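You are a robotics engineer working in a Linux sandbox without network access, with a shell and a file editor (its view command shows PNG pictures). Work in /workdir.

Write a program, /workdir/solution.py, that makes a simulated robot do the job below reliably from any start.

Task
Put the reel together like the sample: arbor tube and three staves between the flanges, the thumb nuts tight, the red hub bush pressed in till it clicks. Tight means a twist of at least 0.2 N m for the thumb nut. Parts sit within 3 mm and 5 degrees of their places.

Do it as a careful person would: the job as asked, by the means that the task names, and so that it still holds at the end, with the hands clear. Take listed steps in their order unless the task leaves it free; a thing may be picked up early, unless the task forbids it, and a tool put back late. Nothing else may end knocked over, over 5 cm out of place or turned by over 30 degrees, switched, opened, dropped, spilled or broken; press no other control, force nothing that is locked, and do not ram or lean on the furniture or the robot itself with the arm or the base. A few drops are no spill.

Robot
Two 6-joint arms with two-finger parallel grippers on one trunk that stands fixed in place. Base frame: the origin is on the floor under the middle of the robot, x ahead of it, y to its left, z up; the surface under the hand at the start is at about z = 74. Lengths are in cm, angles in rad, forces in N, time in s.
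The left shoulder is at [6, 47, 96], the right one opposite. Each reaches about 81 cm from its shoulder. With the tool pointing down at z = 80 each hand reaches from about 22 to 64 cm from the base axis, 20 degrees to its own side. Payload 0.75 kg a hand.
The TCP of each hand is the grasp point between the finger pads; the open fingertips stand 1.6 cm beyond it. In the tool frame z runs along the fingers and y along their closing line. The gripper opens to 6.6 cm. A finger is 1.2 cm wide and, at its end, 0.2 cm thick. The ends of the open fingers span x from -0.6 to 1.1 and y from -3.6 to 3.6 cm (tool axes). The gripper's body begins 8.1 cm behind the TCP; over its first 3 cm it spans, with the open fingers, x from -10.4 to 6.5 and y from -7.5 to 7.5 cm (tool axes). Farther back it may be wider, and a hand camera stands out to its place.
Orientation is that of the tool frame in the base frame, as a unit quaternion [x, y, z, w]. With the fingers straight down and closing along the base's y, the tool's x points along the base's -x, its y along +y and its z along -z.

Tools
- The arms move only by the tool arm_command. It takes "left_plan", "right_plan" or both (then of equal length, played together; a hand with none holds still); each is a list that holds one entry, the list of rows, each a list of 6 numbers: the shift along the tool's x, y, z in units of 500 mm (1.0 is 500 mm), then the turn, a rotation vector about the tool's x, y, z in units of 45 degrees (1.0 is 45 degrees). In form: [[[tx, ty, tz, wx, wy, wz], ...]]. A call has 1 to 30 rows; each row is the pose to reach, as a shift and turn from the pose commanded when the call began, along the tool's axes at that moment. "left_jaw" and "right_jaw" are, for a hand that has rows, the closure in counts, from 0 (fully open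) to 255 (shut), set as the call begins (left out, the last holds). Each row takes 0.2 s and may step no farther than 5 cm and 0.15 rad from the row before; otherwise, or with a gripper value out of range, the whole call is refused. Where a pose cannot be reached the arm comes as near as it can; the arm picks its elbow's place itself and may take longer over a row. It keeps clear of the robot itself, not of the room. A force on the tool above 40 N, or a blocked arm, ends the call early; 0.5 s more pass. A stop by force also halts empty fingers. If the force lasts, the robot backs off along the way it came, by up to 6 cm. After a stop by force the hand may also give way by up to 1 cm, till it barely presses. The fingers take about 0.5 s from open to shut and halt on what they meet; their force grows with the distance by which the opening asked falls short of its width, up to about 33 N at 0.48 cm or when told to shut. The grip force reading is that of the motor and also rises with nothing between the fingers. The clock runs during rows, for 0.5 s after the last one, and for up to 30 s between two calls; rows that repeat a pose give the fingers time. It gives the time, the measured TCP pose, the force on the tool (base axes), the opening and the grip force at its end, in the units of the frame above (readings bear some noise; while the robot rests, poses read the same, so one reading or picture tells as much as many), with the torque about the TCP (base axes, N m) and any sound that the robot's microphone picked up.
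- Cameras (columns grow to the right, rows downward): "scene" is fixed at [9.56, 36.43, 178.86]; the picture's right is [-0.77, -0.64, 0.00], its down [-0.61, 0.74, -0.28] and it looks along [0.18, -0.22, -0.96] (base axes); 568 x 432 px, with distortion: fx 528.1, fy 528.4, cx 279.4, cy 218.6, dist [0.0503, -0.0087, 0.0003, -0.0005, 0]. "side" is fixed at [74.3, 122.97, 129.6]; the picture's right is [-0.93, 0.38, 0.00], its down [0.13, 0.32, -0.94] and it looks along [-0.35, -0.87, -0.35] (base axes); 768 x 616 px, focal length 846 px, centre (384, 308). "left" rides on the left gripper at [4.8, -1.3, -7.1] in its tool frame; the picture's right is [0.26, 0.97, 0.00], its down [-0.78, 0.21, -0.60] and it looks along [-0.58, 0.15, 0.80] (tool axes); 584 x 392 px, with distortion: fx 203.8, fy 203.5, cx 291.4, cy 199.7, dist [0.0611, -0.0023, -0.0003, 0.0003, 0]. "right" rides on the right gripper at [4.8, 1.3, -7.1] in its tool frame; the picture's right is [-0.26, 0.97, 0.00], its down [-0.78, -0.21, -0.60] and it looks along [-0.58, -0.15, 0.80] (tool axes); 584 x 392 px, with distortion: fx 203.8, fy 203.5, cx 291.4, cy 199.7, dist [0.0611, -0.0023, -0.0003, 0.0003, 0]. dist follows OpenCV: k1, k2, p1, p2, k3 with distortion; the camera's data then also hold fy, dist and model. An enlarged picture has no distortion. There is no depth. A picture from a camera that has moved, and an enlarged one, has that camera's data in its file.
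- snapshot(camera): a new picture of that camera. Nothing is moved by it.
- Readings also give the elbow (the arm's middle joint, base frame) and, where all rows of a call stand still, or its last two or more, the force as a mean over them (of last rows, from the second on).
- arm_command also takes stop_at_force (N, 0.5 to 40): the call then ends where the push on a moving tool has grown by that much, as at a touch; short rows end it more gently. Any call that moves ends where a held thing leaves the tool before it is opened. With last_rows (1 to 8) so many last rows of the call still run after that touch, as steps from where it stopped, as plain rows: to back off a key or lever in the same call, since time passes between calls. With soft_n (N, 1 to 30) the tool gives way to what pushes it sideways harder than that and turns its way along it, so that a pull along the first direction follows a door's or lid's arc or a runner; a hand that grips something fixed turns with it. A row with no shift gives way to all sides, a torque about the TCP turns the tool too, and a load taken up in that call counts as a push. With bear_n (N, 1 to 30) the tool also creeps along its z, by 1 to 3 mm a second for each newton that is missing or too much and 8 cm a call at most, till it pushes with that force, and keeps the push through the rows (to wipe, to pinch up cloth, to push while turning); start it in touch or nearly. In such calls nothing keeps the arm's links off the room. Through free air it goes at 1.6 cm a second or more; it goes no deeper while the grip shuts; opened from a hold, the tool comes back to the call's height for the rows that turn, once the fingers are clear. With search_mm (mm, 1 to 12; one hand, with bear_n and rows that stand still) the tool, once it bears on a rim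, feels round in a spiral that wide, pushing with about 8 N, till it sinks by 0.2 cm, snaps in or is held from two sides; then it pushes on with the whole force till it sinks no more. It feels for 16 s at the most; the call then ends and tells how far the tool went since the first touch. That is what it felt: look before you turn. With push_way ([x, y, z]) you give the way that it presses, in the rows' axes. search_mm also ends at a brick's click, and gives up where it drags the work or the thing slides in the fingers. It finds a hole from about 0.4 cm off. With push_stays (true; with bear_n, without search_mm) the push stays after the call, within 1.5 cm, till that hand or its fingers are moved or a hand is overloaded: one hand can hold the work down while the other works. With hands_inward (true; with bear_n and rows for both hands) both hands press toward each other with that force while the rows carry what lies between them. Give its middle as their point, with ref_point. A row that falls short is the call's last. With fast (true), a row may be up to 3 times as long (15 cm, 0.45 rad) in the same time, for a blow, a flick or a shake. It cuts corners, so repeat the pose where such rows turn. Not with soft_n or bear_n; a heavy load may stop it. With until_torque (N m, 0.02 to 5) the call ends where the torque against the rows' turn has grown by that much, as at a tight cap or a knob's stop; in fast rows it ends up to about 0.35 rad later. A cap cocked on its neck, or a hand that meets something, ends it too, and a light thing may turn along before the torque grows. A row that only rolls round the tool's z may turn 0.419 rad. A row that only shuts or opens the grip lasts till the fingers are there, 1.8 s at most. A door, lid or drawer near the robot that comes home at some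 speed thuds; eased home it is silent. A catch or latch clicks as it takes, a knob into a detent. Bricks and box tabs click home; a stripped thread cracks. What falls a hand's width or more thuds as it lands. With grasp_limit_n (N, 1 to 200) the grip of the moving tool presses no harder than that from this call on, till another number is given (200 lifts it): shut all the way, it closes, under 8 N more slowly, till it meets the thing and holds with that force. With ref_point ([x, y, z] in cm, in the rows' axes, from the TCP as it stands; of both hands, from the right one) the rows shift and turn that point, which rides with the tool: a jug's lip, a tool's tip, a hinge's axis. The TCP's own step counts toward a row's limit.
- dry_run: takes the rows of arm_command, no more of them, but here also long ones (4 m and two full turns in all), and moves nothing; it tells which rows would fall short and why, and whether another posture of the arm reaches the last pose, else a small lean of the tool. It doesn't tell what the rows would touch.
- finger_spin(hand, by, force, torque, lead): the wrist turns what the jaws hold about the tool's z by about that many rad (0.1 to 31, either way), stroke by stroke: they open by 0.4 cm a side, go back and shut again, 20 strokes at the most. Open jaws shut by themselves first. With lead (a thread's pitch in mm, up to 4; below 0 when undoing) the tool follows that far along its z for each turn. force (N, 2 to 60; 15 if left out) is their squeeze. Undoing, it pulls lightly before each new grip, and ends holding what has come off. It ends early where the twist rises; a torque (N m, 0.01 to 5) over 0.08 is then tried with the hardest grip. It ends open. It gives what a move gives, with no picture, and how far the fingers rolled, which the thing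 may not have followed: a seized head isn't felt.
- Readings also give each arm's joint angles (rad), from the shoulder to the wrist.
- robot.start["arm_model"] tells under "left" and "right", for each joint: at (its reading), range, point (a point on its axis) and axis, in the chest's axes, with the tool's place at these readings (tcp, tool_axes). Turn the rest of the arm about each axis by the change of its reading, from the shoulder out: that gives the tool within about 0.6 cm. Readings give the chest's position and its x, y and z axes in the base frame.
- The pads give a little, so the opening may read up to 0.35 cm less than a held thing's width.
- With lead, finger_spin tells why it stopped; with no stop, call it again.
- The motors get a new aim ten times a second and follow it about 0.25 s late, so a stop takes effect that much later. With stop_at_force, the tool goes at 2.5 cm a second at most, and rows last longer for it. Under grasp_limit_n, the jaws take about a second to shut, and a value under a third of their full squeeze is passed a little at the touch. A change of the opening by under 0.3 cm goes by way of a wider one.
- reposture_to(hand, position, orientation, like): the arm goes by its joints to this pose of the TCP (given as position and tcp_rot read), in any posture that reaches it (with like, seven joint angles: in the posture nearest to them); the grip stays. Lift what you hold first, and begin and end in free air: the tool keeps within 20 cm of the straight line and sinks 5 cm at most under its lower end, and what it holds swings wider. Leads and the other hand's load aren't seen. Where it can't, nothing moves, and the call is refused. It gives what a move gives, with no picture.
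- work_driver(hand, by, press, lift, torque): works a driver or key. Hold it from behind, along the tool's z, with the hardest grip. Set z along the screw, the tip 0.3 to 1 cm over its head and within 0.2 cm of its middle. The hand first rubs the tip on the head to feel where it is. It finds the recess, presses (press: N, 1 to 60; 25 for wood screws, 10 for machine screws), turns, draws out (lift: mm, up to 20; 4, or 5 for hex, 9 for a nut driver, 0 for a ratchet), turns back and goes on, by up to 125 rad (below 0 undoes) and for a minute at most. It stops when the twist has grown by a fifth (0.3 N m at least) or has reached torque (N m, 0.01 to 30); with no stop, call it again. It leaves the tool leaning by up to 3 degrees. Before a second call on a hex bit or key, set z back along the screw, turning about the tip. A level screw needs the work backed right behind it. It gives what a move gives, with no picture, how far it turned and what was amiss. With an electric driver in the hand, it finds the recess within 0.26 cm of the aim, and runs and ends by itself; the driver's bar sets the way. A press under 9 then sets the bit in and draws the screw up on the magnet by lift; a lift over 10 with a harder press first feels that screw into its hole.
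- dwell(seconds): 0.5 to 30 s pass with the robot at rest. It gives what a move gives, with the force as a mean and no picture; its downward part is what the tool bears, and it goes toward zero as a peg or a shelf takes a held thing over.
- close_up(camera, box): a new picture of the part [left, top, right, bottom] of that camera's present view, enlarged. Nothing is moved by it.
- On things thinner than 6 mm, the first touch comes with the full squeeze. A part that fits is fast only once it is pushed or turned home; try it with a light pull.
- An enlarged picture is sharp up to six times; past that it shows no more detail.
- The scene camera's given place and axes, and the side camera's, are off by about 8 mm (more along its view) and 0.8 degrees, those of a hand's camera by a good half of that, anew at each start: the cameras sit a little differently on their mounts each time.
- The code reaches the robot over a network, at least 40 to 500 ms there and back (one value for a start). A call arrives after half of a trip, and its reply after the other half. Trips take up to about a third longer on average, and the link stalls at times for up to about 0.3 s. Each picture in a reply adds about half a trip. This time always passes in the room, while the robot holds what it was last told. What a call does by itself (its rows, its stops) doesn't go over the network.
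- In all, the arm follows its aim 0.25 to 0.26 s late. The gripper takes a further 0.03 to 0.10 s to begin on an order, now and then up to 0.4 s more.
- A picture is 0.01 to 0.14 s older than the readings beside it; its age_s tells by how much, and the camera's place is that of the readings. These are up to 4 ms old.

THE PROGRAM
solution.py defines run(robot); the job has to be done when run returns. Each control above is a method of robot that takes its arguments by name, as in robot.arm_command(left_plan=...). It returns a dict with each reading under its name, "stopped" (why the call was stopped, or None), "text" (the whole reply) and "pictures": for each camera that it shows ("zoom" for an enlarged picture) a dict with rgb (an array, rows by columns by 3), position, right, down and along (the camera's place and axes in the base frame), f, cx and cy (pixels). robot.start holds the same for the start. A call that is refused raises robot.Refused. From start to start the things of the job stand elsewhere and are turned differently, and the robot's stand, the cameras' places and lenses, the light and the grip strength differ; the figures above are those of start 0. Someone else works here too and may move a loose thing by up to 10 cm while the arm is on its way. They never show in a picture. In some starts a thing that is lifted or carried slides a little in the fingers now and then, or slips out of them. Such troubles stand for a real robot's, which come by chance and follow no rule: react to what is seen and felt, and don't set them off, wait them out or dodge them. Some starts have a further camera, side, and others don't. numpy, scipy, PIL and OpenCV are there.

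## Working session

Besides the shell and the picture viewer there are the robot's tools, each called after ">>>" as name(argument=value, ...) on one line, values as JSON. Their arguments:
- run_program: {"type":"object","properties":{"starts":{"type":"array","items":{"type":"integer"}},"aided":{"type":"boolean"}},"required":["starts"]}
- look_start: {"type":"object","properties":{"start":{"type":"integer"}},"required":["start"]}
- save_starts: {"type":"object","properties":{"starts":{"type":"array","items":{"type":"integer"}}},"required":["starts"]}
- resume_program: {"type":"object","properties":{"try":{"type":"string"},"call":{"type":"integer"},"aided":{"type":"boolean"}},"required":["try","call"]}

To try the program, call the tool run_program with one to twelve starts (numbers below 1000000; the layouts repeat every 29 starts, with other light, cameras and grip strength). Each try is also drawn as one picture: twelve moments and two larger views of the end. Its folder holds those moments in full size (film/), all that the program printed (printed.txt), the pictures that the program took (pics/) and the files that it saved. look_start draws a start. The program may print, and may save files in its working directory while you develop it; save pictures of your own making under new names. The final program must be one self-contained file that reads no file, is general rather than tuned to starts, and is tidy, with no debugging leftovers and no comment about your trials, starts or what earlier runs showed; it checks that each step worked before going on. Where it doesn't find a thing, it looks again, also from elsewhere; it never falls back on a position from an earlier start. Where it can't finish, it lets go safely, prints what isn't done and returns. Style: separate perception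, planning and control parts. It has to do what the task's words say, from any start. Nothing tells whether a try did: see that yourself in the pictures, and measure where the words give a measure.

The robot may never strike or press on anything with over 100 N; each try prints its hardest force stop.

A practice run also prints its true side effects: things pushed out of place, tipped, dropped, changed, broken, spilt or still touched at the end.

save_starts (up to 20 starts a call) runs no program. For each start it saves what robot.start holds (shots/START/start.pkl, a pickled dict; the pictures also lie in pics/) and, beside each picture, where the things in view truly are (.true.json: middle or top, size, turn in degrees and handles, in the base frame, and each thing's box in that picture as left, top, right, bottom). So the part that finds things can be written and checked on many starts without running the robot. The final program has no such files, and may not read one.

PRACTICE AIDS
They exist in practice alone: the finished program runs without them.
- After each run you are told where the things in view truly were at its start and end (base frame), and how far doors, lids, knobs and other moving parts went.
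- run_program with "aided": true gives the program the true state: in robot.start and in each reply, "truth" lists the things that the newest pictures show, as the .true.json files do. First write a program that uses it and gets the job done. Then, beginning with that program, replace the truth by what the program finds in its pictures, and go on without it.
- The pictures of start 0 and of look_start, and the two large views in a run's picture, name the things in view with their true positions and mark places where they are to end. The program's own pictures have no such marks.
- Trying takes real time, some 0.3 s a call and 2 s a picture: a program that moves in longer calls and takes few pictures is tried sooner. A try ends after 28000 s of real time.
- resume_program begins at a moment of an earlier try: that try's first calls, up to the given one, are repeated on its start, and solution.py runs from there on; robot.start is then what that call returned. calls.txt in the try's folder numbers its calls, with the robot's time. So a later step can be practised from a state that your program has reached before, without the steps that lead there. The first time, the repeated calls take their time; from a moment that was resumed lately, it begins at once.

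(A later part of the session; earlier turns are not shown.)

```bash
cd /workdir && cat src/i_job.py
```

```text
from g_planning import *
from h_arm import *
# ======================================================================
# Control: the job
# ======================================================================

STROKE = 2.7
# Twist read at the wrist for a tight nut: the 0.2 N m asked for, the wrist's own friction and a margin.
TIGHT = 0.35


def latched(sounds):
    """Tells whether a catch was heard to take, and not heard to let go again."""
    return max(sounds.rfind("snap"), sounds.rfind("click")) > sounds.rfind("pop")


class Job:
    def __init__(self, robot):
        self.robot = robot
        self.right, self.left = self.arms = [Arm(robot, side) for side in ("right", "left")]
        self.cameras = {arm: HandCamera(robot, arm) for arm in self.arms}
        self.scene, self.bench = Camera(robot, "scene"), Bench()
        self.calibrated = self.shaken = False
        self.watched_reel = None

    def arm_for(self, shape):
        return self.left if shape in (UPPER, BUSH) else self.right

    def other(self, arm):
        return self.left if arm is self.right else self.right

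    def use(self, arm):
        for other in self.arms:
            if other is not arm:
                other.park()

    def overviews(self):
        """Yields cameras with pictures of the table: the scene camera, then each hand's from several places."""
        self.use(None)
        overview = self.scene.shoot()
        self.bench.find_table(overview)
        yield self.scene, overview
        for arm, camera in self.cameras.items():
            self.use(arm)
            for tool in lookouts(arm.linkage):
                arm.travel(tool, opening=FULL_OPENING)
                yield camera, camera.shoot()

    def locate_reel(self):
        """Returns the camera that has found the lower flange, and where."""
        for camera, overview in self.overviews():
            if self.bench.find_reel(camera, overview):
                return camera, self.bench.reel.pose
        raise Trouble("the lower flange is not to be seen")

    def take_stock(self):
        """Finds the reel and all parts that are not yet fast on it anew."""
        bench, seen = self.bench, False
        bench.parts = bench.seated()
        for camera, overview in self.overviews():
            seen = bench.find_reel(camera, overview) or seen
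            if seen and bench.find_parts(camera, overview):
                break
        say("STOCK", [(p.shape.name[-4:], *p.centre.round(1).tolist(), round(tilt_of(p.pose), 2)) for p in bench.all_parts() if not p.fast])
        truth()
        if not seen:
            raise Trouble("the reel is not to be seen")

    def prepare(self):
        """Calibrates the arms and the cameras on the bare lower flange."""
        _, before = self.locate_reel()
        self.calibrate(self.left, 2.0)
        self.calibrate(self.right, 0.3)
        measured = self.bench.reel.pose
        camera, after = self.locate_reel()
        if camera is self.scene:
            if norm(gap(after, before)[:3]) > 0.6:
                raise Trouble("the lower flange has been moved")
            camera.offset += gap(measured, after)[:3]
        self.calibrated = True
        self.take_stock()

    def calibrate(self, arm, doubt):
        self.use(arm)
        camera, flange = self.cameras[arm], self.bench.reel.pose
        camera.fixes = []
        toward = bearing(flange[:3, 3] - arm.linkage.shoulder)
        distance = norm((flange[:3, 3] - arm.linkage.shoulder)[:2])
        views = ((12, 0, 22, 0), (8, 0.25, 18, 0), (4, 0.1, 22, -0.7), (4, -0.1, 16, 0.7), (8, -0.25, 20, 0), (30, -0.1, 16, 0), (24, 0.1, 30, 0))
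        for number, (short, aside, height, twist) in enumerate(views):
            radius = min(distance, 62) - short
            point = (arm.linkage.shoulder + radius * heading(toward + aside)) * [1, 1, 0] + UP * (TABLE + height)
            sight = flange[:3, 3] - point
            azimuth = toward + np.clip(wrap(bearing(sight) - toward) + twist, -1.5, 1.5)
            lean = np.clip(math.atan2(sight @ heading(azimuth) + 5, height + 8) - 0.4, 0, 0.7)
            arm.travel(arm.linkage.drawn_in(tool_pose(point, azimuth, lean)))
            if number == 0:
                camera.calibrate_mount()
            if camera.take_fix(self.bench.reel.pose):
                self.bench.move_reel(camera.calibrate_arm(flange, doubt))
        say(arm.side, len(camera.fixes), "off", (arm.linkage.offsets * 1000).round(), "base", arm.linkage.base.round(2), "mount", gap(camera.mount, camera.given_mount).round(3), self.bench.reel.centre.round(2))
        if len(camera.fixes) < 4:
            raise Trouble(f"the {arm.side} camera does not make out the lower flange")

    def observe(self, arm, part, doubt=2.0):
        camera = self.cameras[arm]
        if part is self.bench.reel:
            self.bench.view_reel(camera.shoot(), doubt=doubt)
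        elif not self.bench.refresh(camera.shoot(), part, doubt):
            raise Trouble(f"the {part.shape.name} is not where it was")

    def grasp(self, arm, part, hold):
        self.use(arm)
        arm.linkage.tried.append(part.pose @ hold.tool)
        top = apply(part.pose, part.shape.hull)[:, 2].max()
        hover = max(top - apply(part.pose @ hold.tool, PINCH)[2], 0.8) + 2.0
        arm.travel(raised(part.pose @ hold.tool, hover), opening=hold.opening)
        self.observe(arm, part)
        arm.home_in(raised(part.pose @ hold.tool, hover - 0.7), (hold.opening - hold.width) / 7)
        arm.glide(part.pose @ hold.tool, 0.8)
        self.observe(arm, part, 0.7)
        arm.home_in(part.pose @ hold.tool, 0.08)
        say("grasp miss", arm.miss(part.pose @ hold.tool, PINCH).round(2))
        arm.set_opening(0)
        say("width", arm.opening, hold.width, arm.reading("grip_force"))
        if not -0.5 < arm.opening - hold.width < 0.3 or arm.opening < 0.15:
            raise Trouble(f"the fingers missed the {part.shape.name}")
        arm.linkage.tried.clear()

    def pick(self, arm, part, hold):
        self.grasp(arm, part, hold)
        grip = inv(arm.tool) @ part.pose
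        part.grip = shifted(grip, [0, -apply(grip @ hold.tool, PINCH)[1], 0])
        part.hand, arm.held = arm, part
        arm.glide(raised(arm.tool, 3), 1.0)

    def release(self, arm, play):
        """Takes the push off, opens the fingers a little and draws them up."""
        part, arm.held = arm.held, None
        if part:
            part.pose, part.grip = arm.tool @ part.grip, None
        arm.press(0)
        arm.set_opening(arm.opening + play)
        arm.glide(raised(arm.tool, 4.5), 0.8)

    def put_down(self, part, place):
        arm = part.hand
        arm.travel(raised(place @ inv(part.grip), 2.0))
        view_grip(self.cameras[arm].shoot(), part, 0.3)
        arm.glide(raised(place @ inv(part.grip), -0.1), 0.4, free=False)
        self.release(arm, 1.4)
        part.pose = place

    def set_aside(self, part, reel_goal):
        """Moves a loose part to where it is out of the way and handier; if it is hemmed in, a neighbour of it."""
        near = [other for other in self.bench.parts if other.loose and norm(other.centre - part.centre) < 14]
        for other in sorted(near, key=lambda other: norm(other.centre - part.centre)):
            user = self.arm_for(other.shape)
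            for arm in (user, self.other(user)):
                plan = plan_move(self.bench, other, arm.linkage, user.linkage, reel_goal)
                if plan.hold:
                    say("move", other.shape.name, round(tilt_of(other.pose), 2), round(tilt_of(plan.place), 2), plan.place[:3, 3].round(), plan.hold.width)
                    self.pick(arm, other, plan.hold)
                    self.put_down(other, plan.place)
                    self.observe(arm, other)
                    return
        raise Trouble(f"the {part.shape.name} cannot be reached")

    def drag_reel(self, goal):
        bench = self.bench
        for arm, share in itertools.product(self.arms, (1.0, 0.5)):
            shift = share * (goal[:3, 3] - bench.reel.pose[:3, 3]) * [1, 1, 0]
            cost, hold = plan_drag(arm.linkage, bench, shift)
            if cost < math.inf:
                self.grasp(arm, bench.reel, hold)
                grip = inv(arm.tool) @ bench.reel.pose
                arm.glide(shifted(arm.tool, shift), 0.7, free=False)
                bench.move_reel(arm.tool @ grip)
                self.release(arm, 1.6)
                bench.view_reel(self.cameras[arm].shoot(), doubt=3.0, twist=1.05)
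                return
        raise Trouble("the reel cannot be reached")

    def bring_reel(self):
        """Draws the reel to where both arms can work on it."""
        linkages = (self.right.linkage, self.left.linkage)
        for _ in range(4):
            if work_margin(*linkages, self.bench.reel.pose) > 0 and self.bench.from_edge(self.bench.reel.centre) > 5.8:
                return
            goal, blockers = plan_work_spot(self.bench, *linkages)
            say("work spot", goal[:2, 3], [p.shape.name for p in blockers])
            for part in blockers:
                self.set_aside(part, goal)
            self.drag_reel(goal)
        raise Trouble("the reel did not come within reach")

    def fetch(self, shape):
        """Picks up a loose part in a hold that suits its seat."""
        bench, arm = self.bench, self.arm_for(shape)
        for _ in range(5):
            parts = sorted((part for part in bench.of_shape(shape) if part.loose),
                           key=lambda part: norm(part.centre - arm.linkage.shoulder))
            if not parts:
                raise Trouble(f"no loose {shape.name} is to be seen")
            parts = [part for part in parts if norm((part.centre - bench.reel.centre)[:2]) < LOWER.radius + 2] or parts
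            for part in parts:
                plan = plan_fitting(arm.linkage, bench, part, bench.reel.pose, bench.all_parts(part))
                if plan.hold:
                    self.pick(arm, part, plan.hold)
                    return part
            self.set_aside(parts[0], bench.reel.pose)
        raise Trouble(f"there is no way to take the {shape.name} to the reel")

    def aim(self, part, seat, doubt=0.5, twist=0.0, slip=0.3):
        """Looks at the reel and at a held part; returns the tool's pose that would put the part on a seat.

        The upper flange hides the rods from the hand that holds it, so the other hand watches it.
        """
        if part.shape is UPPER:
            view_grip(self.watch_reel(), part, slip)
            return self.watched_reel @ seat @ inv(part.grip)
        picture = self.cameras[part.hand].shoot()
        view_grip(picture, part, slip)
        return self.bench.view_reel(picture, doubt, twist, [part]) @ seat @ inv(part.grip)

    def watch_reel(self):
        """A picture of the whole reel, taken by the right hand from beside it."""
        arm, reel = self.right, self.bench.reel
        stance = watching_pose(arm.linkage, reel.pose)
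        if norm(gap(stance, arm.tool)) > 3:
            arm.travel(stance, opening=FULL_OPENING)
        return self.cameras[arm].shoot(reel.centre + 5 * UP, 13)

    def choose_seat(self, part):
        """The free seat that a held part is easiest to bring to, turned to suit the hand."""
        bench, arm = self.bench, part.hand
        loose = [other for other in bench.parts if other.loose]
        places = [bench.reel.pose @ seat for seat in bench.free_seats(part.shape)]
        cost, place = best_stance(arm.linkage, part.shape, places, inv(part.grip), 0.0, arm.opening, loose)
        if cost == math.inf:
            raise Trouble(f"the {part.shape.name} cannot be brought to its seat")
        return inv(bench.reel.pose) @ place

    def insert(self, part, seat):
        """Takes a held part to a seat and starts it there; returns the tool's pose for the part at home."""
        arm, entry = part.hand, ENTRY[part.shape]
        depth = 0.55 if part.shape is NUT else 0.8
        lower_end = part.shape.middle - seat[2, 2] * part.shape.middle
        arm.travel(raised(self.bench.reel.pose @ seat @ inv(part.grip), entry + 2.2))
        home = self.aim(part, seat, doubt=2.0, twist=0.1)
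        arm.home_in(raised(home, entry + 0.8), 0.15, apply(part.grip, lower_end))
        for attempt in range(10):
            home = shifted(self.aim(part, seat), heading(2.4 * attempt) * 0.03 * max(attempt - 2, 0))
            arm.home_in(raised(home, entry + 0.35), 0.06, apply(part.grip, lower_end))
            say("over", arm.miss(raised(home, entry), apply(part.grip, lower_end)).round(2))
            arm.glide(raised(home, entry - depth), 0.2, free=False)
            say("down", arm.miss(raised(home, entry), apply(part.grip, lower_end)).round(2), arm.reading("wrist_force"))
            home = self.aim(part, seat)
            short = -arm.miss(home, apply(part.grip, lower_end))
            say("seen", part.shape.name, (short - UP * entry).round(2), gap(arm.tool, home)[3:].round(3))
            if short[2] < entry - 0.3 and norm(short[:2]) < 0.35 and tilt_of(arm.tool @ inv(home)) < max(
                    SEAT_LEEWAY[part.shape].turn / 2, 0.06):
                return home
            arm.glide(raised(arm.tool, 0.9), 0.3)
        raise Trouble(f"the {part.shape.name} does not go in")

    def set_in(self, part, seat):
        """Lowers a held part onto its seat, lets go and checks how it sits."""
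        arm = part.hand
        arm.sounds = ""
        home = self.insert(part, seat)
        if part.shape is STAVE:
            arm.glide(raised(home, 1.2), 0.4, free=False)
            home = self.aim(part, seat, slip=0.08)
            arm.glide(raised(home, 0.6), 0.3, free=False)
        arm.glide(raised(home, -0.3), 0.3, free=False)
        say("home", arm.miss(home, part.grip[:3, 3]).round(2), arm.reading("wrist_force"))
        self.release(arm, 0.9)
        self.inspect(part, seat)
        part.fast = part.shape is not BUSH or latched(arm.sounds)

    def inspect(self, part, seat, **doubts):
        self.use(self.right)
        self.bench.check_seat(self.watch_reel(), part, seat, **doubts)
        if part.seat is None:
            raise Trouble(f"the {part.shape.name} does not sit in its place")

    def centre_on(self, part, height, tolerance):
        """Brings the right hand's axis over a part on the reel, the fingertips a height over its seat."""
        arm = self.right
        reel = self.bench.view_reel(self.cameras[arm].shoot(), doubt=1.0)
        goal = tool_pose(apply(reel @ part.seat, UP * height), azimuth_of(arm.tool), held_at=TIPS)
        say("centre", arm.miss(goal, TIPS).round(2))
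        arm.home_in(goal, tolerance, TIPS)

    def start_nut(self, nut, seat):
        arm = self.right
        arm.glide(raised(self.insert(nut, seat), 0.65), 0.2, free=False)
        nut.seat, nut.grip, arm.held = seat, None, None
        self.run_down(nut, 4)

    def run_down(self, nut, least):
        """Spins a nut down its rod till the twist rises, bearing down on it so that the reel does not turn along."""
        arm, snug = self.right, False
        for stroke in range(11):
            arm.press(0)
            arm.set_opening(3.6)
            arm.roll(-STROKE - arm.joints[5])
            self.centre_on(nut, 1.0, 0.16)
            self.grip_nut()
            arm.press(6)
            snug = not arm.roll(STROKE - arm.joints[5], 0.2, until_torque=0.08) and stroke >= least
            say("stroke", arm.twist, arm.opening, arm.reading("wrist_force"))
            if snug:
                break
        self.release(arm, 0.9)
        if not snug:
            self.bench.parts.remove(nut)
            raise Trouble("the thumb nut does not run down")
        self.inspect(nut, nut.seat, doubt=4.0, twist=0.9)

    def tighten(self, nut):
        """Grips a nut deep in the fingers and turns it, bearing down so that the reel stays put."""
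        arm, twists = self.right, []
        self.use(arm)
        toward = bearing(nut.centre - arm.linkage.shoulder)
        beside_hub = toward + wrap(bearing(nut.centre - self.bench.reel.centre) - toward, math.pi)
        arm.travel(tool_pose(apply(nut.pose, UP * 5.2), beside_hub + 0.35, held_at=TIPS), opening=3.6)
        for height in (3.8, 1.3, 0.4):
            self.centre_on(nut, height, 0.1)
        self.grip_nut()
        arm.press(8)
        while len(twists) < 9 and sum(twists[-2:]) < 2 * TIGHT + 0.08:
            arm.roll(0.12)
            twists.append(arm.twist)
        say("TWISTS", twists, arm.opening)
        nut.fast = sum(sorted(twists)[-2:]) > 2 * TIGHT
        if max(twists) < 0.2:
            self.run_down(nut, 0)
        else:
            self.release(arm, 1.1)
            self.bench.view_reel(self.cameras[arm].shoot(), doubt=3.0, twist=0.8)

    def grip_nut(self):
        self.right.set_opening(0)
        if not 1.95 < self.right.opening < 2.8:
            raise Trouble("the fingers missed the thumb nut")

    def press_home(self, bush):
        arm = self.right
        self.use(arm)
        toward = bearing(bush.centre - arm.linkage.shoulder)
        arm.travel(tool_pose(apply(bush.pose, UP * 6.0), toward, held_at=TIPS), opening=3.1)
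        self.centre_on(bush, 4.0, 0.08)
        arm.sounds = ""
        arm.glide(raised(arm.tool, -1.8), 0.3, free=False)
        for force in (8, 14, 20, 26):
            arm.press(force)
            say("press", force, apply(arm.tool, TIPS).round(2), arm.reading("wrist_force"), arm.opening)
            if latched(arm.sounds):
                break
        self.release(arm, 0.0)
        self.inspect(bush, bush.seat)
        bush.fast = latched(arm.sounds)

    def fit(self, shape):
        part = self.fetch(shape)
        if shape is UPPER:
            self.watched_reel = self.bench.view_reel(self.watch_reel(), twist=0.5)
        put_on = self.start_nut if shape is NUT else self.set_in
        put_on(part, self.choose_seat(part))

    def open_steps(self):
        """What is still to be done, in order: a description, a method and its argument."""
        steps = []
        for shape in SEATS:
            steps += [(f"fit the {shape.name}", self.fit, shape)] * len(self.bench.free_seats(shape))
            for part in self.bench.seated(shape):
                if not part.fast:
                    steps.append((f"fasten the {shape.name}", self.fasten, part))
        return steps

    def fasten(self, part):
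        if part.shape is NUT:
            self.tighten(part)
        elif part.shape is BUSH:
            self.press_home(part)
        else:
            self.inspect(part, part.seat)
            part.fast = True

    def free_hands(self):
        """Puts back what a hand still holds and draws the fingers off the work."""
        for arm in self.arms:
            if arm.held and arm.opening > 0.15:
                self.put_down(arm.held, arm.held.pose)
            elif arm.held or arm.tool[2, 3] < CLEAR_HEIGHT + 1:
                self.release(arm, 1.0)

    def work(self):
        """Does the open steps in turn; after any trouble it frees the hands and takes stock."""
        troubles, fewest = 0, math.inf
        while (steps := self.open_steps()) and troubles < 7:
            troubles, fewest = (0, len(steps)) if len(steps) < fewest else (troubles + 1, fewest)
            checkpoint(self, f"{len(steps)} {self.shaken}")
            try:
                if self.shaken:
                    self.free_hands()
                if not self.calibrated:
                    self.prepare()
                elif self.shaken:
                    self.take_stock()
                self.shaken = False
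                self.bring_reel()
                _, action, subject = self.open_steps()[0]
                action(subject)
                truth("lower", getattr(subject, "shape", subject).name.split()[-1])
            except (Trouble, self.robot.Refused) as trouble:
                say("TROUBLE", trouble)
                print(f"Trouble: {trouble}")
                self.shaken = True

    def finish(self):
        """Leaves the hands empty and clear, and tells what is not done."""
        for action in (self.free_hands, self.free_hands, self.right.park, self.left.park):
            with contextlib.suppress(Trouble, self.robot.Refused):
                action()
        undone = [description for description, _, _ in self.open_steps()]
        say("RESULT", undone)
        print(f"Not done: {', '.join(undone)}." if undone else "The reel is put together.")


def run(robot):
    job = Job(robot)
    try:
        job.work()
    finally:
        job.finish()
```

```bash
cd /workdir && for s in 24 25 26 27 28; do ./S 031_start$s "DROP|move" | cut -c1-150; done
```

```text
/workdir/runs/031_start24
[91] DROP ('arbor tube', 0)
[93] TROUBLE the arbor tube has slipped out
[214] DROP ('stave', 2)
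[215]  {'heard': 'thud'}
[216] TROUBLE the stave has slipped out
[230] move stave 1.59 1.57 [ 46. -44. 76.] 6.0
[232] TROUBLE the stave is not where it was
[246] move stave 1.59 1.57 [ 46. -44. 76.] 6.0
[256] TROUBLE the stave is not where it was
[270] move stave 1.59 1.57 [ 47. -44. 76.] 6.0
[272] TROUBLE the stave is not where it was
[286] move stave 1.59 1.57 [ 46. -44. 76.] 6.0
[288] TROUBLE the stave is not where it was
[302] move stave 1.59 1.57 [ 46. -44. 76.] 6.0
[304] TROUBLE the stave is not where it was
[318] move stave 1.59 1.57 [ 47. -44. 76.] 6.0
[320] TROUBLE the stave is not where it was
[334] move stave 1.59 1.57 [ 46. -44. 76.] 6.0
[339] TROUBLE the stave is not where it was
[346] RESULT ['fit the stave', 'fit the upper flange', 'fit the thumb nut', 'fit the thumb nut', 'fit the thumb nut', 'fit the hub bush']
/workdir/runs/031_start25
[60] move arbor tube 0.0 0.0 [ 31. -18. 74.] 3.6
[77] move thumb nut 0.0 0.0 [ 46. -14. 74.] 2.6
[146] DROP ('stave', 0)
[147]  {'heard': 'thud'}
[148] TROUBLE the stave has slipped out
[207] move stave 1.56 3.14 [ 55. -29. 80.] 1.7
[237] DROP ('stave', 1)
[238]  {'heard': 'thud'}
[239] TROUBLE the stave has slipped out
[259] move stave 0.0 0.0 [ 53. -24. 74.] 1.7
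[306] move stave 1.57 1.57 [57. 12. 79.] 6.0
[310] TROUBLE the stave is not where it was
[330] move stave 1.57 1.57 [57. 12. 79.] 6.0
[333] TROUBLE the stave is not where it was
[353] move stave 1.57 1.57 [58. 11. 79.] 6.0
[356] TROUBLE the stave is not where it was
[376] move stave 1.57 1.57 [57. 12. 79.] 6.0
[379] TROUBLE the stave is not where it was
[399] move stave 1.57 1.57 [58. 11. 79.] 6.0
[402] TROUBLE the stave is not where it was
[422] move stave 1.57 1.57 [57. 12. 79.] 6.0
[425] TROUBLE the stave is not where it was
[445] move stave 1.57 1.57 [58. 11. 79.] 6.0
[448] TROUBLE the stave is not where it was
[468] move stave 1.57 3.14 [55. 9. 80.] 1.7
[472] TROUBLE the stave is not where it was
[480] RESULT ['fit the stave', 'fit the upper flange', 'fit the thumb nut', 'fit the thumb nut', 'fit the thumb nut', 'fit the hub bush']
/workdir/runs/031_start26
[64] move stave 0.0 0.0 [ 54. -27. 74.] 2.05
[66] TROUBLE the stave is not where it was
[86] move stave 0.0 0.0 [ 39. -33. 74.] 2.05
[120] DROP ('arbor tube', 0)
[121]  {'heard': 'thud'}
[122] TROUBLE the arbor tube has slipped out
[297] DROP ('thumb nut', 0)
[299] TROUBLE the thumb nut has slipped out
[318] move thumb nut 1.19 0.0 [ 46. -28. 74.] 2.6
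[343] TROUBLE the right arm stopped in row 6 (right hand): the held thing left the tool
[364] TROUBLE the right arm stopped in row 6 (right hand): the held thing left the tool
[614] move thumb nut 0.0 0.0 [ 36. -27. 74.] 2.6
[639] DROP ('thumb nut', 2)
[641] TROUBLE the thumb nut has slipped out
[657] move thumb nut 1.19 0.0 [ 40. -30. 74.] 2.6
[819] RESULT ['fasten the thumb nut', 'fasten the thumb nut', 'fit the hub bush']
/workdir/runs/031_start27
[89] DROP ('arbor tube', 0)
[90]  {'heard': 'thud'}
[91] TROUBLE the arbor tube has slipped out
[112] move arbor tube 1.57 1.57 [ 46. -41. 76.] 3.6
[126] move arbor tube 1.57 0.0 [ 49. -40. 74.] 3.6
[222] move stave 0.0 0.0 [ 52. -22. 74.] 0.4
[405] DROP ('thumb nut', 1)
[407] TROUBLE the thumb nut has slipped out
[419] move thumb nut 0.0 0.0 [ 36. -24. 74.] 2.6
[446]  {'heard': 'thud'}
[446] TROUBLE the right arm stopped in row 11 (right hand): the held thing left the tool
[562] move thumb nut 1.19 1.57 [ 47. -26. 75.] 2.6
[572] TROUBLE the thumb nut has slipped out
[574] TROUBLE the right arm stopped in row 1 (right hand): the held thing left the tool
[587] move thumb nut 1.19 0.0 [ 46. -25. 74.] 2.6
[611] DROP ('thumb nut', 2)
[612]  {'heard': 'thud'}
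[613] TROUBLE the thumb nut has slipped out
[689] TROUBLE the fingers missed the thumb nut
[693] RESULT ['fasten the thumb nut', 'fasten the thumb nut', 'fasten the thumb nut', 'fit the hub bush']
/workdir/runs/031_start28
[94] DROP ('arbor tube', 0)
[96] TROUBLE the arbor tube has slipped out
[112] move arbor tube 1.57 0.0 [26. 1. 74.] 3.6
[258] TROUBLE the stave is not where it was
[280] DROP ('stave', 2)
[281]  {'heard': 'thud'}
[282] TROUBLE the stave has slipped out
[301] move stave 1.57 3.14 [ 52. -33. 80.] 1.7
[399] DROP ('thumb nut', 0)
[400]  {'heard': 'thud'}
[401] TROUBLE the thumb nut has slipped out
[522] DROP ('thumb nut', 1)
[524] TROUBLE the thumb nut has slipped out
[634] move thumb nut 1.19 0.0 [26. 1. 74.] 2.6
[638] TROUBLE the thumb nut is not where it was
[656] move thumb nut 1.19 0.0 [26. 1. 74.] 2.6
[659] TROUBLE the thumb nut is not where it was
[677] move thumb nut 1.19 0.0 [26. 1. 74.] 2.6
[680] TROUBLE the thumb nut is not where it was
[698] move thumb nut 1.19 0.0 [26. 1. 74.] 2.6
[701] TROUBLE the thumb nut is not where it was
[709] RESULT ['fit the thumb nut', 'fasten the thumb nut', 'fasten the thumb nut', 'fit the hub bush']
```

```bash
cd /workdir && cat src/g_planning.py src/h_arm.py
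```

```text
from f_sight import *
# ======================================================================
# Planning
# ======================================================================

Hold = namedtuple("Hold", "tool width cost opening")
Transfer = namedtuple("Transfer", "hold place cost")


def leaning(point, azimuths, width, leans, cost=0.0, held_at=PINCH, play=2.2):
    """Holds on one point of a part, from several sides and at several leans in degrees."""
    return [Hold(tool_pose(np.array(point, float), azimuth, math.radians(lean), held_at), width, cost,
                 min(width + play, FULL_OPENING)) for azimuth in azimuths for lean in leans]


def fitting_holds(shape):
    """Ways to hold a part for putting it on the reel, with the tool's pose in the part's frame."""
    leans = (0, 8, 16, 24, 32)
    if shape is STAVE:
        return leaning((0.175, 0, 4.4), (-math.pi / 2, math.pi / 2), 2.05, leans + (-10,))
    if shape is UPPER:
        return leaning(UP * 1.65, np.arange(8) * math.pi / 12, 4.5, leans)
    if shape is NUT:
        return leaning(UP * 1.0, [0], 2.55, [0], held_at=PINCH * UP)
    return leaning(UP * {TUBE: 5.6, BUSH: 1.75}[shape], [0], 2 * shape.radius, leans)


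def moving_holds(shape):
    """Ways to hold a part for moving it on the table or turning it over."""
    leans, all_round = range(0, 49, 8), range(-180, 180, 6)
    if shape is UPPER:
        return leaning(UP * 1.65, np.arange(8) * math.pi / 12, 4.5, leans)
    if shape is not STAVE:
        return leaning(UP * {TUBE: 5.4, NUT: 1.8, BUSH: 1.85}[shape], [0], 2 * shape.radius, all_round)
    holds = leaning((0.175, 0, 4.4), (-math.pi / 2, math.pi / 2), 2.05, leans)
    for angle in (-0.85, -0.55, 0.55, 0.85):
        on_wall = 6 * heading(angle) + (-ROD_CIRCLE, 0, 4.0)
        holds += leaning(on_wall, (angle - math.pi / 2, angle + math.pi / 2), 0.4, leans, 5.0)
    for sense, azimuth in ((1, 0), (-1, math.pi)):
        holds += leaning((-0.05, 0, 4.4), [azimuth], 1.7, sense * np.arange(36, 91, 6), 2.0, play=1.3)
    for sense, lean in itertools.product((1, -1), range(-140, -39, 10)):
        across = pose((0.45, 0, 3), rot((sense * math.pi / 2, 0, 0)))
        holds.append(Hold(across @ tool_pose(np.zeros(3), 0, math.radians(lean)), 6.0, 2.0, FULL_OPENING))
    return holds


def clearance(points, parts):
    """How near points come to any of the parts as they are lowered into place."""
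    near = [part for part in parts if norm(part.centre - points[0]) < part.shape.radius + 22]
    points = np.concatenate([points + height * UP for height in np.arange(0, 9, 1.4)])
    points = points[points[:, 2] < TABLE + 13]
    return min([part.shape.distance(apply(inv(part.pose), points)).min(initial=5.0) for part in near] + [5.0])


def stance_cost(linkage, tool, lift, opening, obstacles):
    """How awkward it is to come down on a tool pose from a height; infinite where it cannot be done."""
    if tool[2, 2] > -0.5 or abs(tool[2, 1]) > 0.25:
        return math.inf
    slack = min(linkage.slack(tool), linkage.slack(raised(tool, lift)))
    if slack < 0 or apply(tool, HAND_BODY)[:, 2].min() < TABLE + 1.2:
        return math.inf
    room = clearance(apply(tool, hand_points(opening)), obstacles)
    if room < 0.3 or not linkage.reaches(tool):
        return math.inf
    twist = wrap(azimuth_of(tool) - bearing(linkage.to_wrist(tool)))
    lean = -math.asin(tool[2, 0])
    repeats = sum(norm(gap(tool, tried) * np.repeat([1, 6], 3)) < 2 for tried in linkage.tried)
    return (0.5 * twist ** 2 + 3 * max(lean, -2 * lean) + 30 * abs(tool[2, 1]) + 4 * max(2 - room, 0)
            + 0.3 * max(3 - slack, 0) + 2 * max(1.5 - from_stand(tool), 0) + 1.5 * repeats)


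def best_stance(linkage, shape, places, tool_in_part, lift, opening, obstacles):
    """Cost and part pose of the easiest way to stand over any of the places with a given hold."""
    options = [(stance_cost(linkage, like @ tool_in_part, lift, opening, obstacles), like)
               for place in places for like in shape.like_poses(place)]
    return min(options, key=lambda option: option[0])


def plan_transfer(linkage, part, holds, places, lift, obstacles, obstacles_there):
    """The best of the holds for taking a part to one of the places; its cost is infinite if none will do."""
    best = Transfer(None, None, math.inf)
    picks = [(*best_stance(linkage, part.shape, [part.pose], hold.tool, 4.0, hold.opening, obstacles), hold) for hold in holds]
    for cost, like, hold in sorted(picks, key=lambda pick: pick[0]):
        if hold.cost + cost < best.cost:
            placing, place = best_stance(linkage, part.shape, places, hold.tool, lift, hold.width + 1.4, obstacles_there)
            if hold.cost + cost + placing < best.cost:
                same = inv(part.pose) @ like
                best = Transfer(hold._replace(tool=same @ hold.tool), place @ inv(same), hold.cost + cost + placing)
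    return best


def plan_fitting(linkage, bench, part, reel, obstacles):
    """The best way to take a loose part to one of its free seats on the reel at a pose."""
    places = [reel @ seat for seat in bench.free_seats(part.shape)]
    loose = [other for other in obstacles if other.loose and other is not bench.reel]
    return plan_transfer(linkage, part, fitting_holds(part.shape), places, ENTRY[part.shape] + 1.7, obstacles, loose)


def work_margin(right, left, reel):
    """How much reach both arms have to spare for their work on the reel at a pose."""
    tools = [tool_pose(apply(reel, rod) + UP * (ROD_TOP + 6.5), 0, held_at=PINCH * UP) for rod in RODS]
    middle = reel[:3, 3] + UP * (ROD_TOP + 3)
    slanted = tool_pose(middle, bearing(middle - left.shoulder), math.radians(30))
    return min([right.slack(tool) - 0.4 for tool in tools] + [left.slack(slanted)])


def distance_to_way(part, start, end):
    """How far a part stands from the straight way between two points on the table."""
    points, way = (apply(part.pose, part.shape.hull) - start)[:, :2], (end - start)[:2]
    shares = np.clip(points @ way / max(way @ way, 1e-6), 0, 1)
    return np.linalg.norm(points - np.outer(shares, way), axis=1).min()


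def plan_work_spot(bench, right, left):
    """Where to draw the reel so that both arms can work on it, and the parts that are in the way."""
    options, start = [], bench.reel.pose[:3, 3]
    loose = [part for part in bench.parts if part.loose]
    for x, y in itertools.product(np.arange(26, 60, 1.0), np.arange(-22, 8, 1.0)):
        place = upright(x, y, TABLE, yaw_of(bench.reel.pose))
        spot, inside = place[:3, 3], bench.from_edge((x, y))
        if inside > 6.5 and work_margin(right, left, place) > 0.4:
            blockers = [part for part in loose if distance_to_way(part, start, spot) < LOWER.radius + 0.8
                        or distance_to_way(part, spot, spot) < LOWER.radius + (3.5 if part.shape is NUT else 2.0)]
            cost = (0.2 * norm(spot - start) + 8 * len(blockers) + np.interp(inside, (6.5, 8.5, 11), (12, 2.5, 0))
                    + np.interp(work_margin(right, left, place), (0.4, 1.3, 3), (12, 1.7, 0)))
            options.append((cost, place, blockers))
    if not options:
        raise Trouble("there is no place where both arms reach the reel")
    return min(options, key=lambda option: option[0])[1:]


def plan_drag(linkage, bench, shift):
    """Cost and hold for drawing the reel by a shift: on the end of a rod, or on the nut that sits there."""
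    options = []
    loose = [part for part in bench.parts if part.loose]
    for rod in RODS:
        height, width = (8.5 if bench.seated(UPPER) else 7.9), 0.58
        if any(norm(nut.seat[:2, 3] - rod[:2]) < 1 for nut in bench.seated(NUT)):
            height, width = STACK_TOP + 1.8, 2.55
        leading = unit(bench.reel.pose[:3, :3] @ rod) @ unit(shift)
        for hold in leaning(rod + UP * height, np.arange(24) * math.pi / 12, width, range(0, 57, 8), play=1.6):
            tool = bench.reel.pose @ hold.tool
            cost = stance_cost(linkage, tool, 4.0, hold.opening, loose + bench.seated(UPPER))
            if cost < math.inf:
                cost += stance_cost(linkage, shifted(tool, shift), 4.0, hold.opening, loose) - 6 * leading
            options.append((cost, hold))
    return min(options, key=lambda option: option[0])


def free_spot(bench, part, mover, user, reel_goal):
    """A clear spot on the table that one arm can bring a part to, as handy as may be for the arm that will use it."""
    others = np.concatenate([apply(other.pose, other.shape.hull)[:, :2] for other in bench.all_parts(part)])
    way = np.linspace(bench.reel.pose[:2, 3], reel_goal[:2, 3], 12)
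    discs = np.r_[way, [other.centre[:2] for other in bench.all_parts(part) if other.shape in (LOWER, UPPER)]]
    options = []
    for distance, angle in itertools.product(np.arange(36, 63, 2.0), np.arange(-1.6, 1.6, 0.05)):
        spot = (mover.shoulder + distance * heading(angle)) * [1, 1, 0] + UP * TABLE
        room = min(np.linalg.norm(others - spot[:2], axis=1).min(), bench.from_edge(spot),
                   np.linalg.norm(discs - spot[:2], axis=1).min() - LOWER.radius - 1.5) - part.shape.radius
        far = max(norm((spot - user.shoulder)[:2]) - 52, 0)
        wanted = 5.0 if part.standing else 10.0
        options.append((0.03 * norm(spot - part.centre) + 0.7 * far - min(room, wanted) + 20 * max(1.5 - room, 0), spot))
    return min(options, key=lambda option: option[0])[1]


def cheapest(options, cost_of, spread):
    costs = [cost_of(option) for option in options]
    return [option for option, cost in zip(options, costs) if cost <= min(costs) + spread]


def stages(bench, shape, spot, linkage, reel):
    """Yields lists of poses in which to put a part down at a spot, the handiest first.

    It may stand ready to be fitted, lie ready to be stood up, or be about to topple onto its side.
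    """
    yaws = bearing(spot - linkage.shoulder) + np.arange(12) * math.pi / 6
    standing = [shape.resting(spot, yaw) for yaw in (yaws if shape is STAVE else [0])]
    yield cheapest(standing, lambda place: plan_fitting(linkage, bench, Part(shape, place), reel, []).cost, 0.6)
    yield standing
    if 90 in shape.tilts:
        yaws = cheapest(yaws, lambda yaw: plan_transfer(linkage, Part(shape, shape.resting(spot, yaw, 90)),
                                                        moving_holds(shape), standing, 3.5, [], []).cost, 2.0)
        yield [shape.resting(spot, yaw, 90) for yaw in yaws]
        toppling = [(90, -80), (90, 80)] if shape is STAVE else [(108, 0)]
        yield [shape.resting(spot, yaw, *stance) for yaw in np.arange(12) * math.pi / 6 for stance in toppling]
        yield [shape.resting(spot, yaw, tilt) for yaw in yaws for tilt in shape.tilts]


def plan_move(bench, part, mover, user, reel):
    """One move that leaves a part handier than it is."""
    shape, spot, obstacles = part.shape, free_spot(bench, part, mover, user, reel), bench.all_parts(part)
    for places in stages(bench, shape, spot, user, reel):
        plan = plan_transfer(mover, part, moving_holds(shape), places, 3.5, obstacles, obstacles)
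        if plan.hold:
            break
    return plan


def watching_pose(linkage, reel):
    """A tool pose beside the reel from which the hand's camera overlooks it."""
    toward = bearing(reel[:3, 3] - linkage.shoulder)
    return tool_pose(reel[:3, 3] - 17 * heading(toward) + 15 * UP, toward + 0.2, 0.25)


def lookouts(linkage):
    """Tool poses from which the hand's camera looks straight down on the table."""
    inward = -math.copysign(1, linkage.shoulder[1])
    return [tool_pose(linkage.shoulder + distance * heading(inward * angle) + height * UP, inward * angle, 0.6)
            for distance, angle, height in ((46, 0.9, -2), (42, 0.3, 4), (62, 0.6, 4))]
from d_hand import *
# ======================================================================
# Control: one arm
# ======================================================================

CLEAR_HEIGHT = TABLE + 13


class Arm:
    """Moves one arm in spite of sag and friction.

    A joint only moves once its command leads it by half the width of its friction band, so the
    commands run that much ahead and return to the middle of the band when a move is over.
    """

    BAND = np.array([6.0, 14.0, 7.0, 3.0, 5.5, 5.0]) / 1000
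    SAG = np.array([0, 2.8, 2.5, 0, 0, 0]) / 1000
    GIVE = np.array([0, 5.0, 4.5, 12.0, 12.0, 0]) / 1000

    def __init__(self, robot, side):
        start = robot.start
        self.robot, self.side = robot, side
        chest = pose(start["chest position"], squared_up(np.array(start["chest axes"]).T))
        self.nominal, self.linkage = (Linkage(start["arm_model"][side], chest) for _ in range(2))
        self.held, self.sounds, self.in_step = None, "", False
        self.trim = np.zeros((2, 6))
        self.take(start)
        self.command = self.rest_command()

    def reading(self, name):
        return self.reply[f"{self.side}_{name}"]

    @property
    def tool(self):
        return self.linkage.forward(self.joints)

    @property
    def opening(self):
        return self.reading("grip_width")

    @property
    def twist(self):
        return self.reading("wrist_torque")[2]

    def take(self, reply):
        self.reply = reply
        self.sounds += str(reply.get("heard", ""))
        self.joints = np.array(self.reading("joint angles"))[JOINTS]
        self.refine(pose(self.reading("position"), Rotation.from_quat(self.reading("tcp_rot")).as_matrix()))

    def refine(self, read):
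        """Corrects the coarse joint readings so that they account for a read pose."""
        now, jacobian = self.nominal.jacobian(self.joints)
        scale = np.array([1, 1, 1, 20, 20, 20.0]) / 0.012
        weighted = jacobian * scale[:, None]
        self.read = read
        self.joints = self.joints + np.linalg.solve(weighted.T @ weighted + np.eye(6) / 0.003 ** 2,
                                                    weighted.T @ (gap(read, now) * scale))

    def lag(self, joints, sense=0.0, push=0.0):
        """Reading less command for joints that move in the given sense (-1 to 1)."""
        own, carried = self.nominal.burden(joints)
        load = self.held.shape.weight if self.held else 0.0
        return (own * self.SAG + carried * (load - push) * self.GIVE - sense * self.BAND
                + (1 - sense) / 2 * self.trim[0] + (1 + sense) / 2 * self.trim[1])

    def rest_command(self, push=0.0):
        """The command that keeps the tool where it is, bearing down with a force."""
        return self.nominal.forward(self.joints - self.lag(self.joints, push=push))

    def send(self, commands, opening=None, **options):
        """Plays tool poses as rows; returns False where a limit on the torque ended them."""
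        if opening is not None:
            options[f"{self.side}_jaw"] = int(np.clip(round(255 * (1 - opening / FULL_OPENING)), 0, 255))
        for first in range(0, len(commands), 30):
            batch = commands[first:first + 30]
            steps = [inv(self.command) @ command for command in batch]
            rows = [np.r_[step[:3, 3] / 50, rotvec(step) * 4 / math.pi].tolist() for step in steps]
            self.take(self.robot.arm_command(**{f"{self.side}_plan": [rows]}, **options))
            self.command = batch[-1]
            note("send", side=self.side, q=self.joints, lag=np.linalg.solve(self.nominal.jacobian(self.joints)[1], gap(self.read, self.command)), J=self.nominal.jacobian(self.joints)[1], w=np.r_[self.reading("wrist_force"), self.reading("wrist_torque")], own=self.nominal.burden(self.joints)[0], read=self.read, command=self.command)
            stop = self.reply["stopped"]
            if stop:
                self.command, self.in_step = self.read, False
                if "torque grew" in stop:
                    return False
                raise Trouble(f"the {self.side} arm {stop}")
            if self.held and self.opening < 0.15:
                raise Trouble(f"the {self.held.shape.name} has slipped out")
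        return True

    def synchronise(self):
        """Rows count from the commanded pose, so an absolute move makes that pose known."""
        goal = self.rest_command()
        with contextlib.suppress(self.robot.Refused):
            self.take(self.robot.reposture_to(hand=self.side, position=goal[:3, 3].tolist(), like=self.reading("joint angles"),
                                              orientation=Rotation.from_matrix(goal[:3, :3]).as_quat().tolist()))
            self.in_step = not self.reply["stopped"]
            self.command = goal if self.in_step else self.read
        say("sync", self.side, self.in_step, gap(self.rest_command(), goal).round(2))

    def follow(self, path, free=True, **options):
        """Moves through joint readings, one a row.  A move that ends in free air trims the bands' edges."""
        if not self.in_step:
            self.synchronise()
        previous, sense, commands = self.joints, np.zeros(6), []
        for joints in path:
            sense = np.clip(sense + (joints - previous) / 0.001, -1, 1)
            commands.append(joints - self.lag(joints, sense))
            previous = joints
        commands += [commands[-1], previous - self.lag(previous)]
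        poses = [self.command]
        for command in map(self.nominal.forward, commands):
            step = gap(command, poses[-1])
            count = int(max(norm(step[:3]) / 4.8, norm(step[3:]) / 0.145)) + 1
            poses += [between(poses[-1], command, (k + 1) / count) for k in range(count)]
        note("before", start=self.joints)
        self.send(poses[1:], **options)
        note("follow", side=self.side, goal=previous, sense=sense, got=self.joints, trim=self.trim.copy(), free=free, n=len(path))
        if free:
            miss = self.joints - previous
            self.in_step &= np.abs(miss).max() < 0.03
            self.trim += 0.25 * np.array([sense == -1, sense == 1]) * np.clip(miss, -0.01, 0.01)
            self.trim = np.clip(self.trim, -0.012, 0.012)

    def straight(self, seed, goal, step):
        """Joint readings along a straight line, eased at both ends."""
        start, path = self.linkage.forward(seed), [seed]
        for share in eased(gap(goal, start), step):
            path.append(self.linkage.inverse(self.linkage.drawn_in(between(start, goal, share)), path[-1]))
        return path[1:]

    def glide(self, goal, step=2.0, **options):
        self.follow(self.straight(self.joints, goal, step), **options)

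    def miss(self, goal, point):
        """How far a point that rides with the tool is from where it would be at the goal."""
        return apply(goal, point) - apply(self.tool, point)

    def home_in(self, goal, tolerance, point=PINCH, tries=6):
        """Repeats small corrections till a point on the tool is within a level distance of its goal."""
        for _ in range(tries):
            miss = self.miss(goal, point)
            if norm(miss[:2]) < tolerance and abs(miss[2]) < max(0.15, tolerance) and norm(gap(goal, self.tool)[3:]) < 0.014:
                break
            self.glide(goal, 1.0)

    def lifted_clear(self, tool):
        """The pose, raised till the hand and what it holds are above everything on the table."""
        points = np.r_[hand_points(0), apply(self.held.grip, self.held.shape.hull)] if self.held else hand_points(0)
        return self.linkage.drawn_in(raised(tool, max(CLEAR_HEIGHT - apply(tool, points)[:, 2].min(), 0)))

    def travel(self, goal, **options):
        """Goes up, swings across and comes down on a pose."""
        path = self.straight(self.joints, self.lifted_clear(self.tool), 2.5)
        first, last = path[-1], self.linkage.inverse(self.lifted_clear(goal))
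        stages = [self.linkage.forward(first + (last - first) * share) for share in np.linspace(0, 1, 9)]
        extent = sum(np.abs(gap(after, before)) for before, after in zip(stages, stages[1:]))
        for share in eased(extent, 2.8):
            joints = first + (last - first) * share
            path.append(self.linkage.inverse(self.lifted_clear(self.linkage.forward(joints)), joints))
        self.follow(path + self.straight(path[-1], goal, 2.0), **options)

    def set_opening(self, opening):
        self.send([self.command] * 3, opening)

    def roll(self, angle, step=0.4, **options):
        """Turns the last joint alone; tells whether it went all the way."""
        count = int(abs(angle) / step) + 1
        return self.send([self.command @ upright(0, 0, 0, angle * k / count) for k in range(count + 1)], **options)

    def press(self, force):
        """Bears down on what the tool touches."""
        if not self.in_step:
            self.synchronise()
        goal = self.rest_command(force)
        count = int(norm(gap(goal, self.command)[:3]) / 0.6) + 1
        self.send([between(self.command, goal, (k + 1) / count) for k in range(count)] + [goal])

    def park(self):
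        """Folds the arm in over the robot's own stand, out of the scene camera's way."""
        inward = -math.copysign(1.7, self.linkage.shoulder[1])
        goal = tool_pose(self.linkage.shoulder + 25 * heading(inward) + 2 * UP, inward)
        if norm(gap(goal, self.tool)) > 2:
            self.travel(goal)


def eased(extent, step):
    """Shares of a move, one for each row, that start and end gently."""
    count = int(max(norm(extent[:3]) / step, norm(extent[3:]) / 0.09)) + 1
    shares = np.arange(1, count + 1) / count
    return shares ** 2 * (3 - 2 * shares)
```

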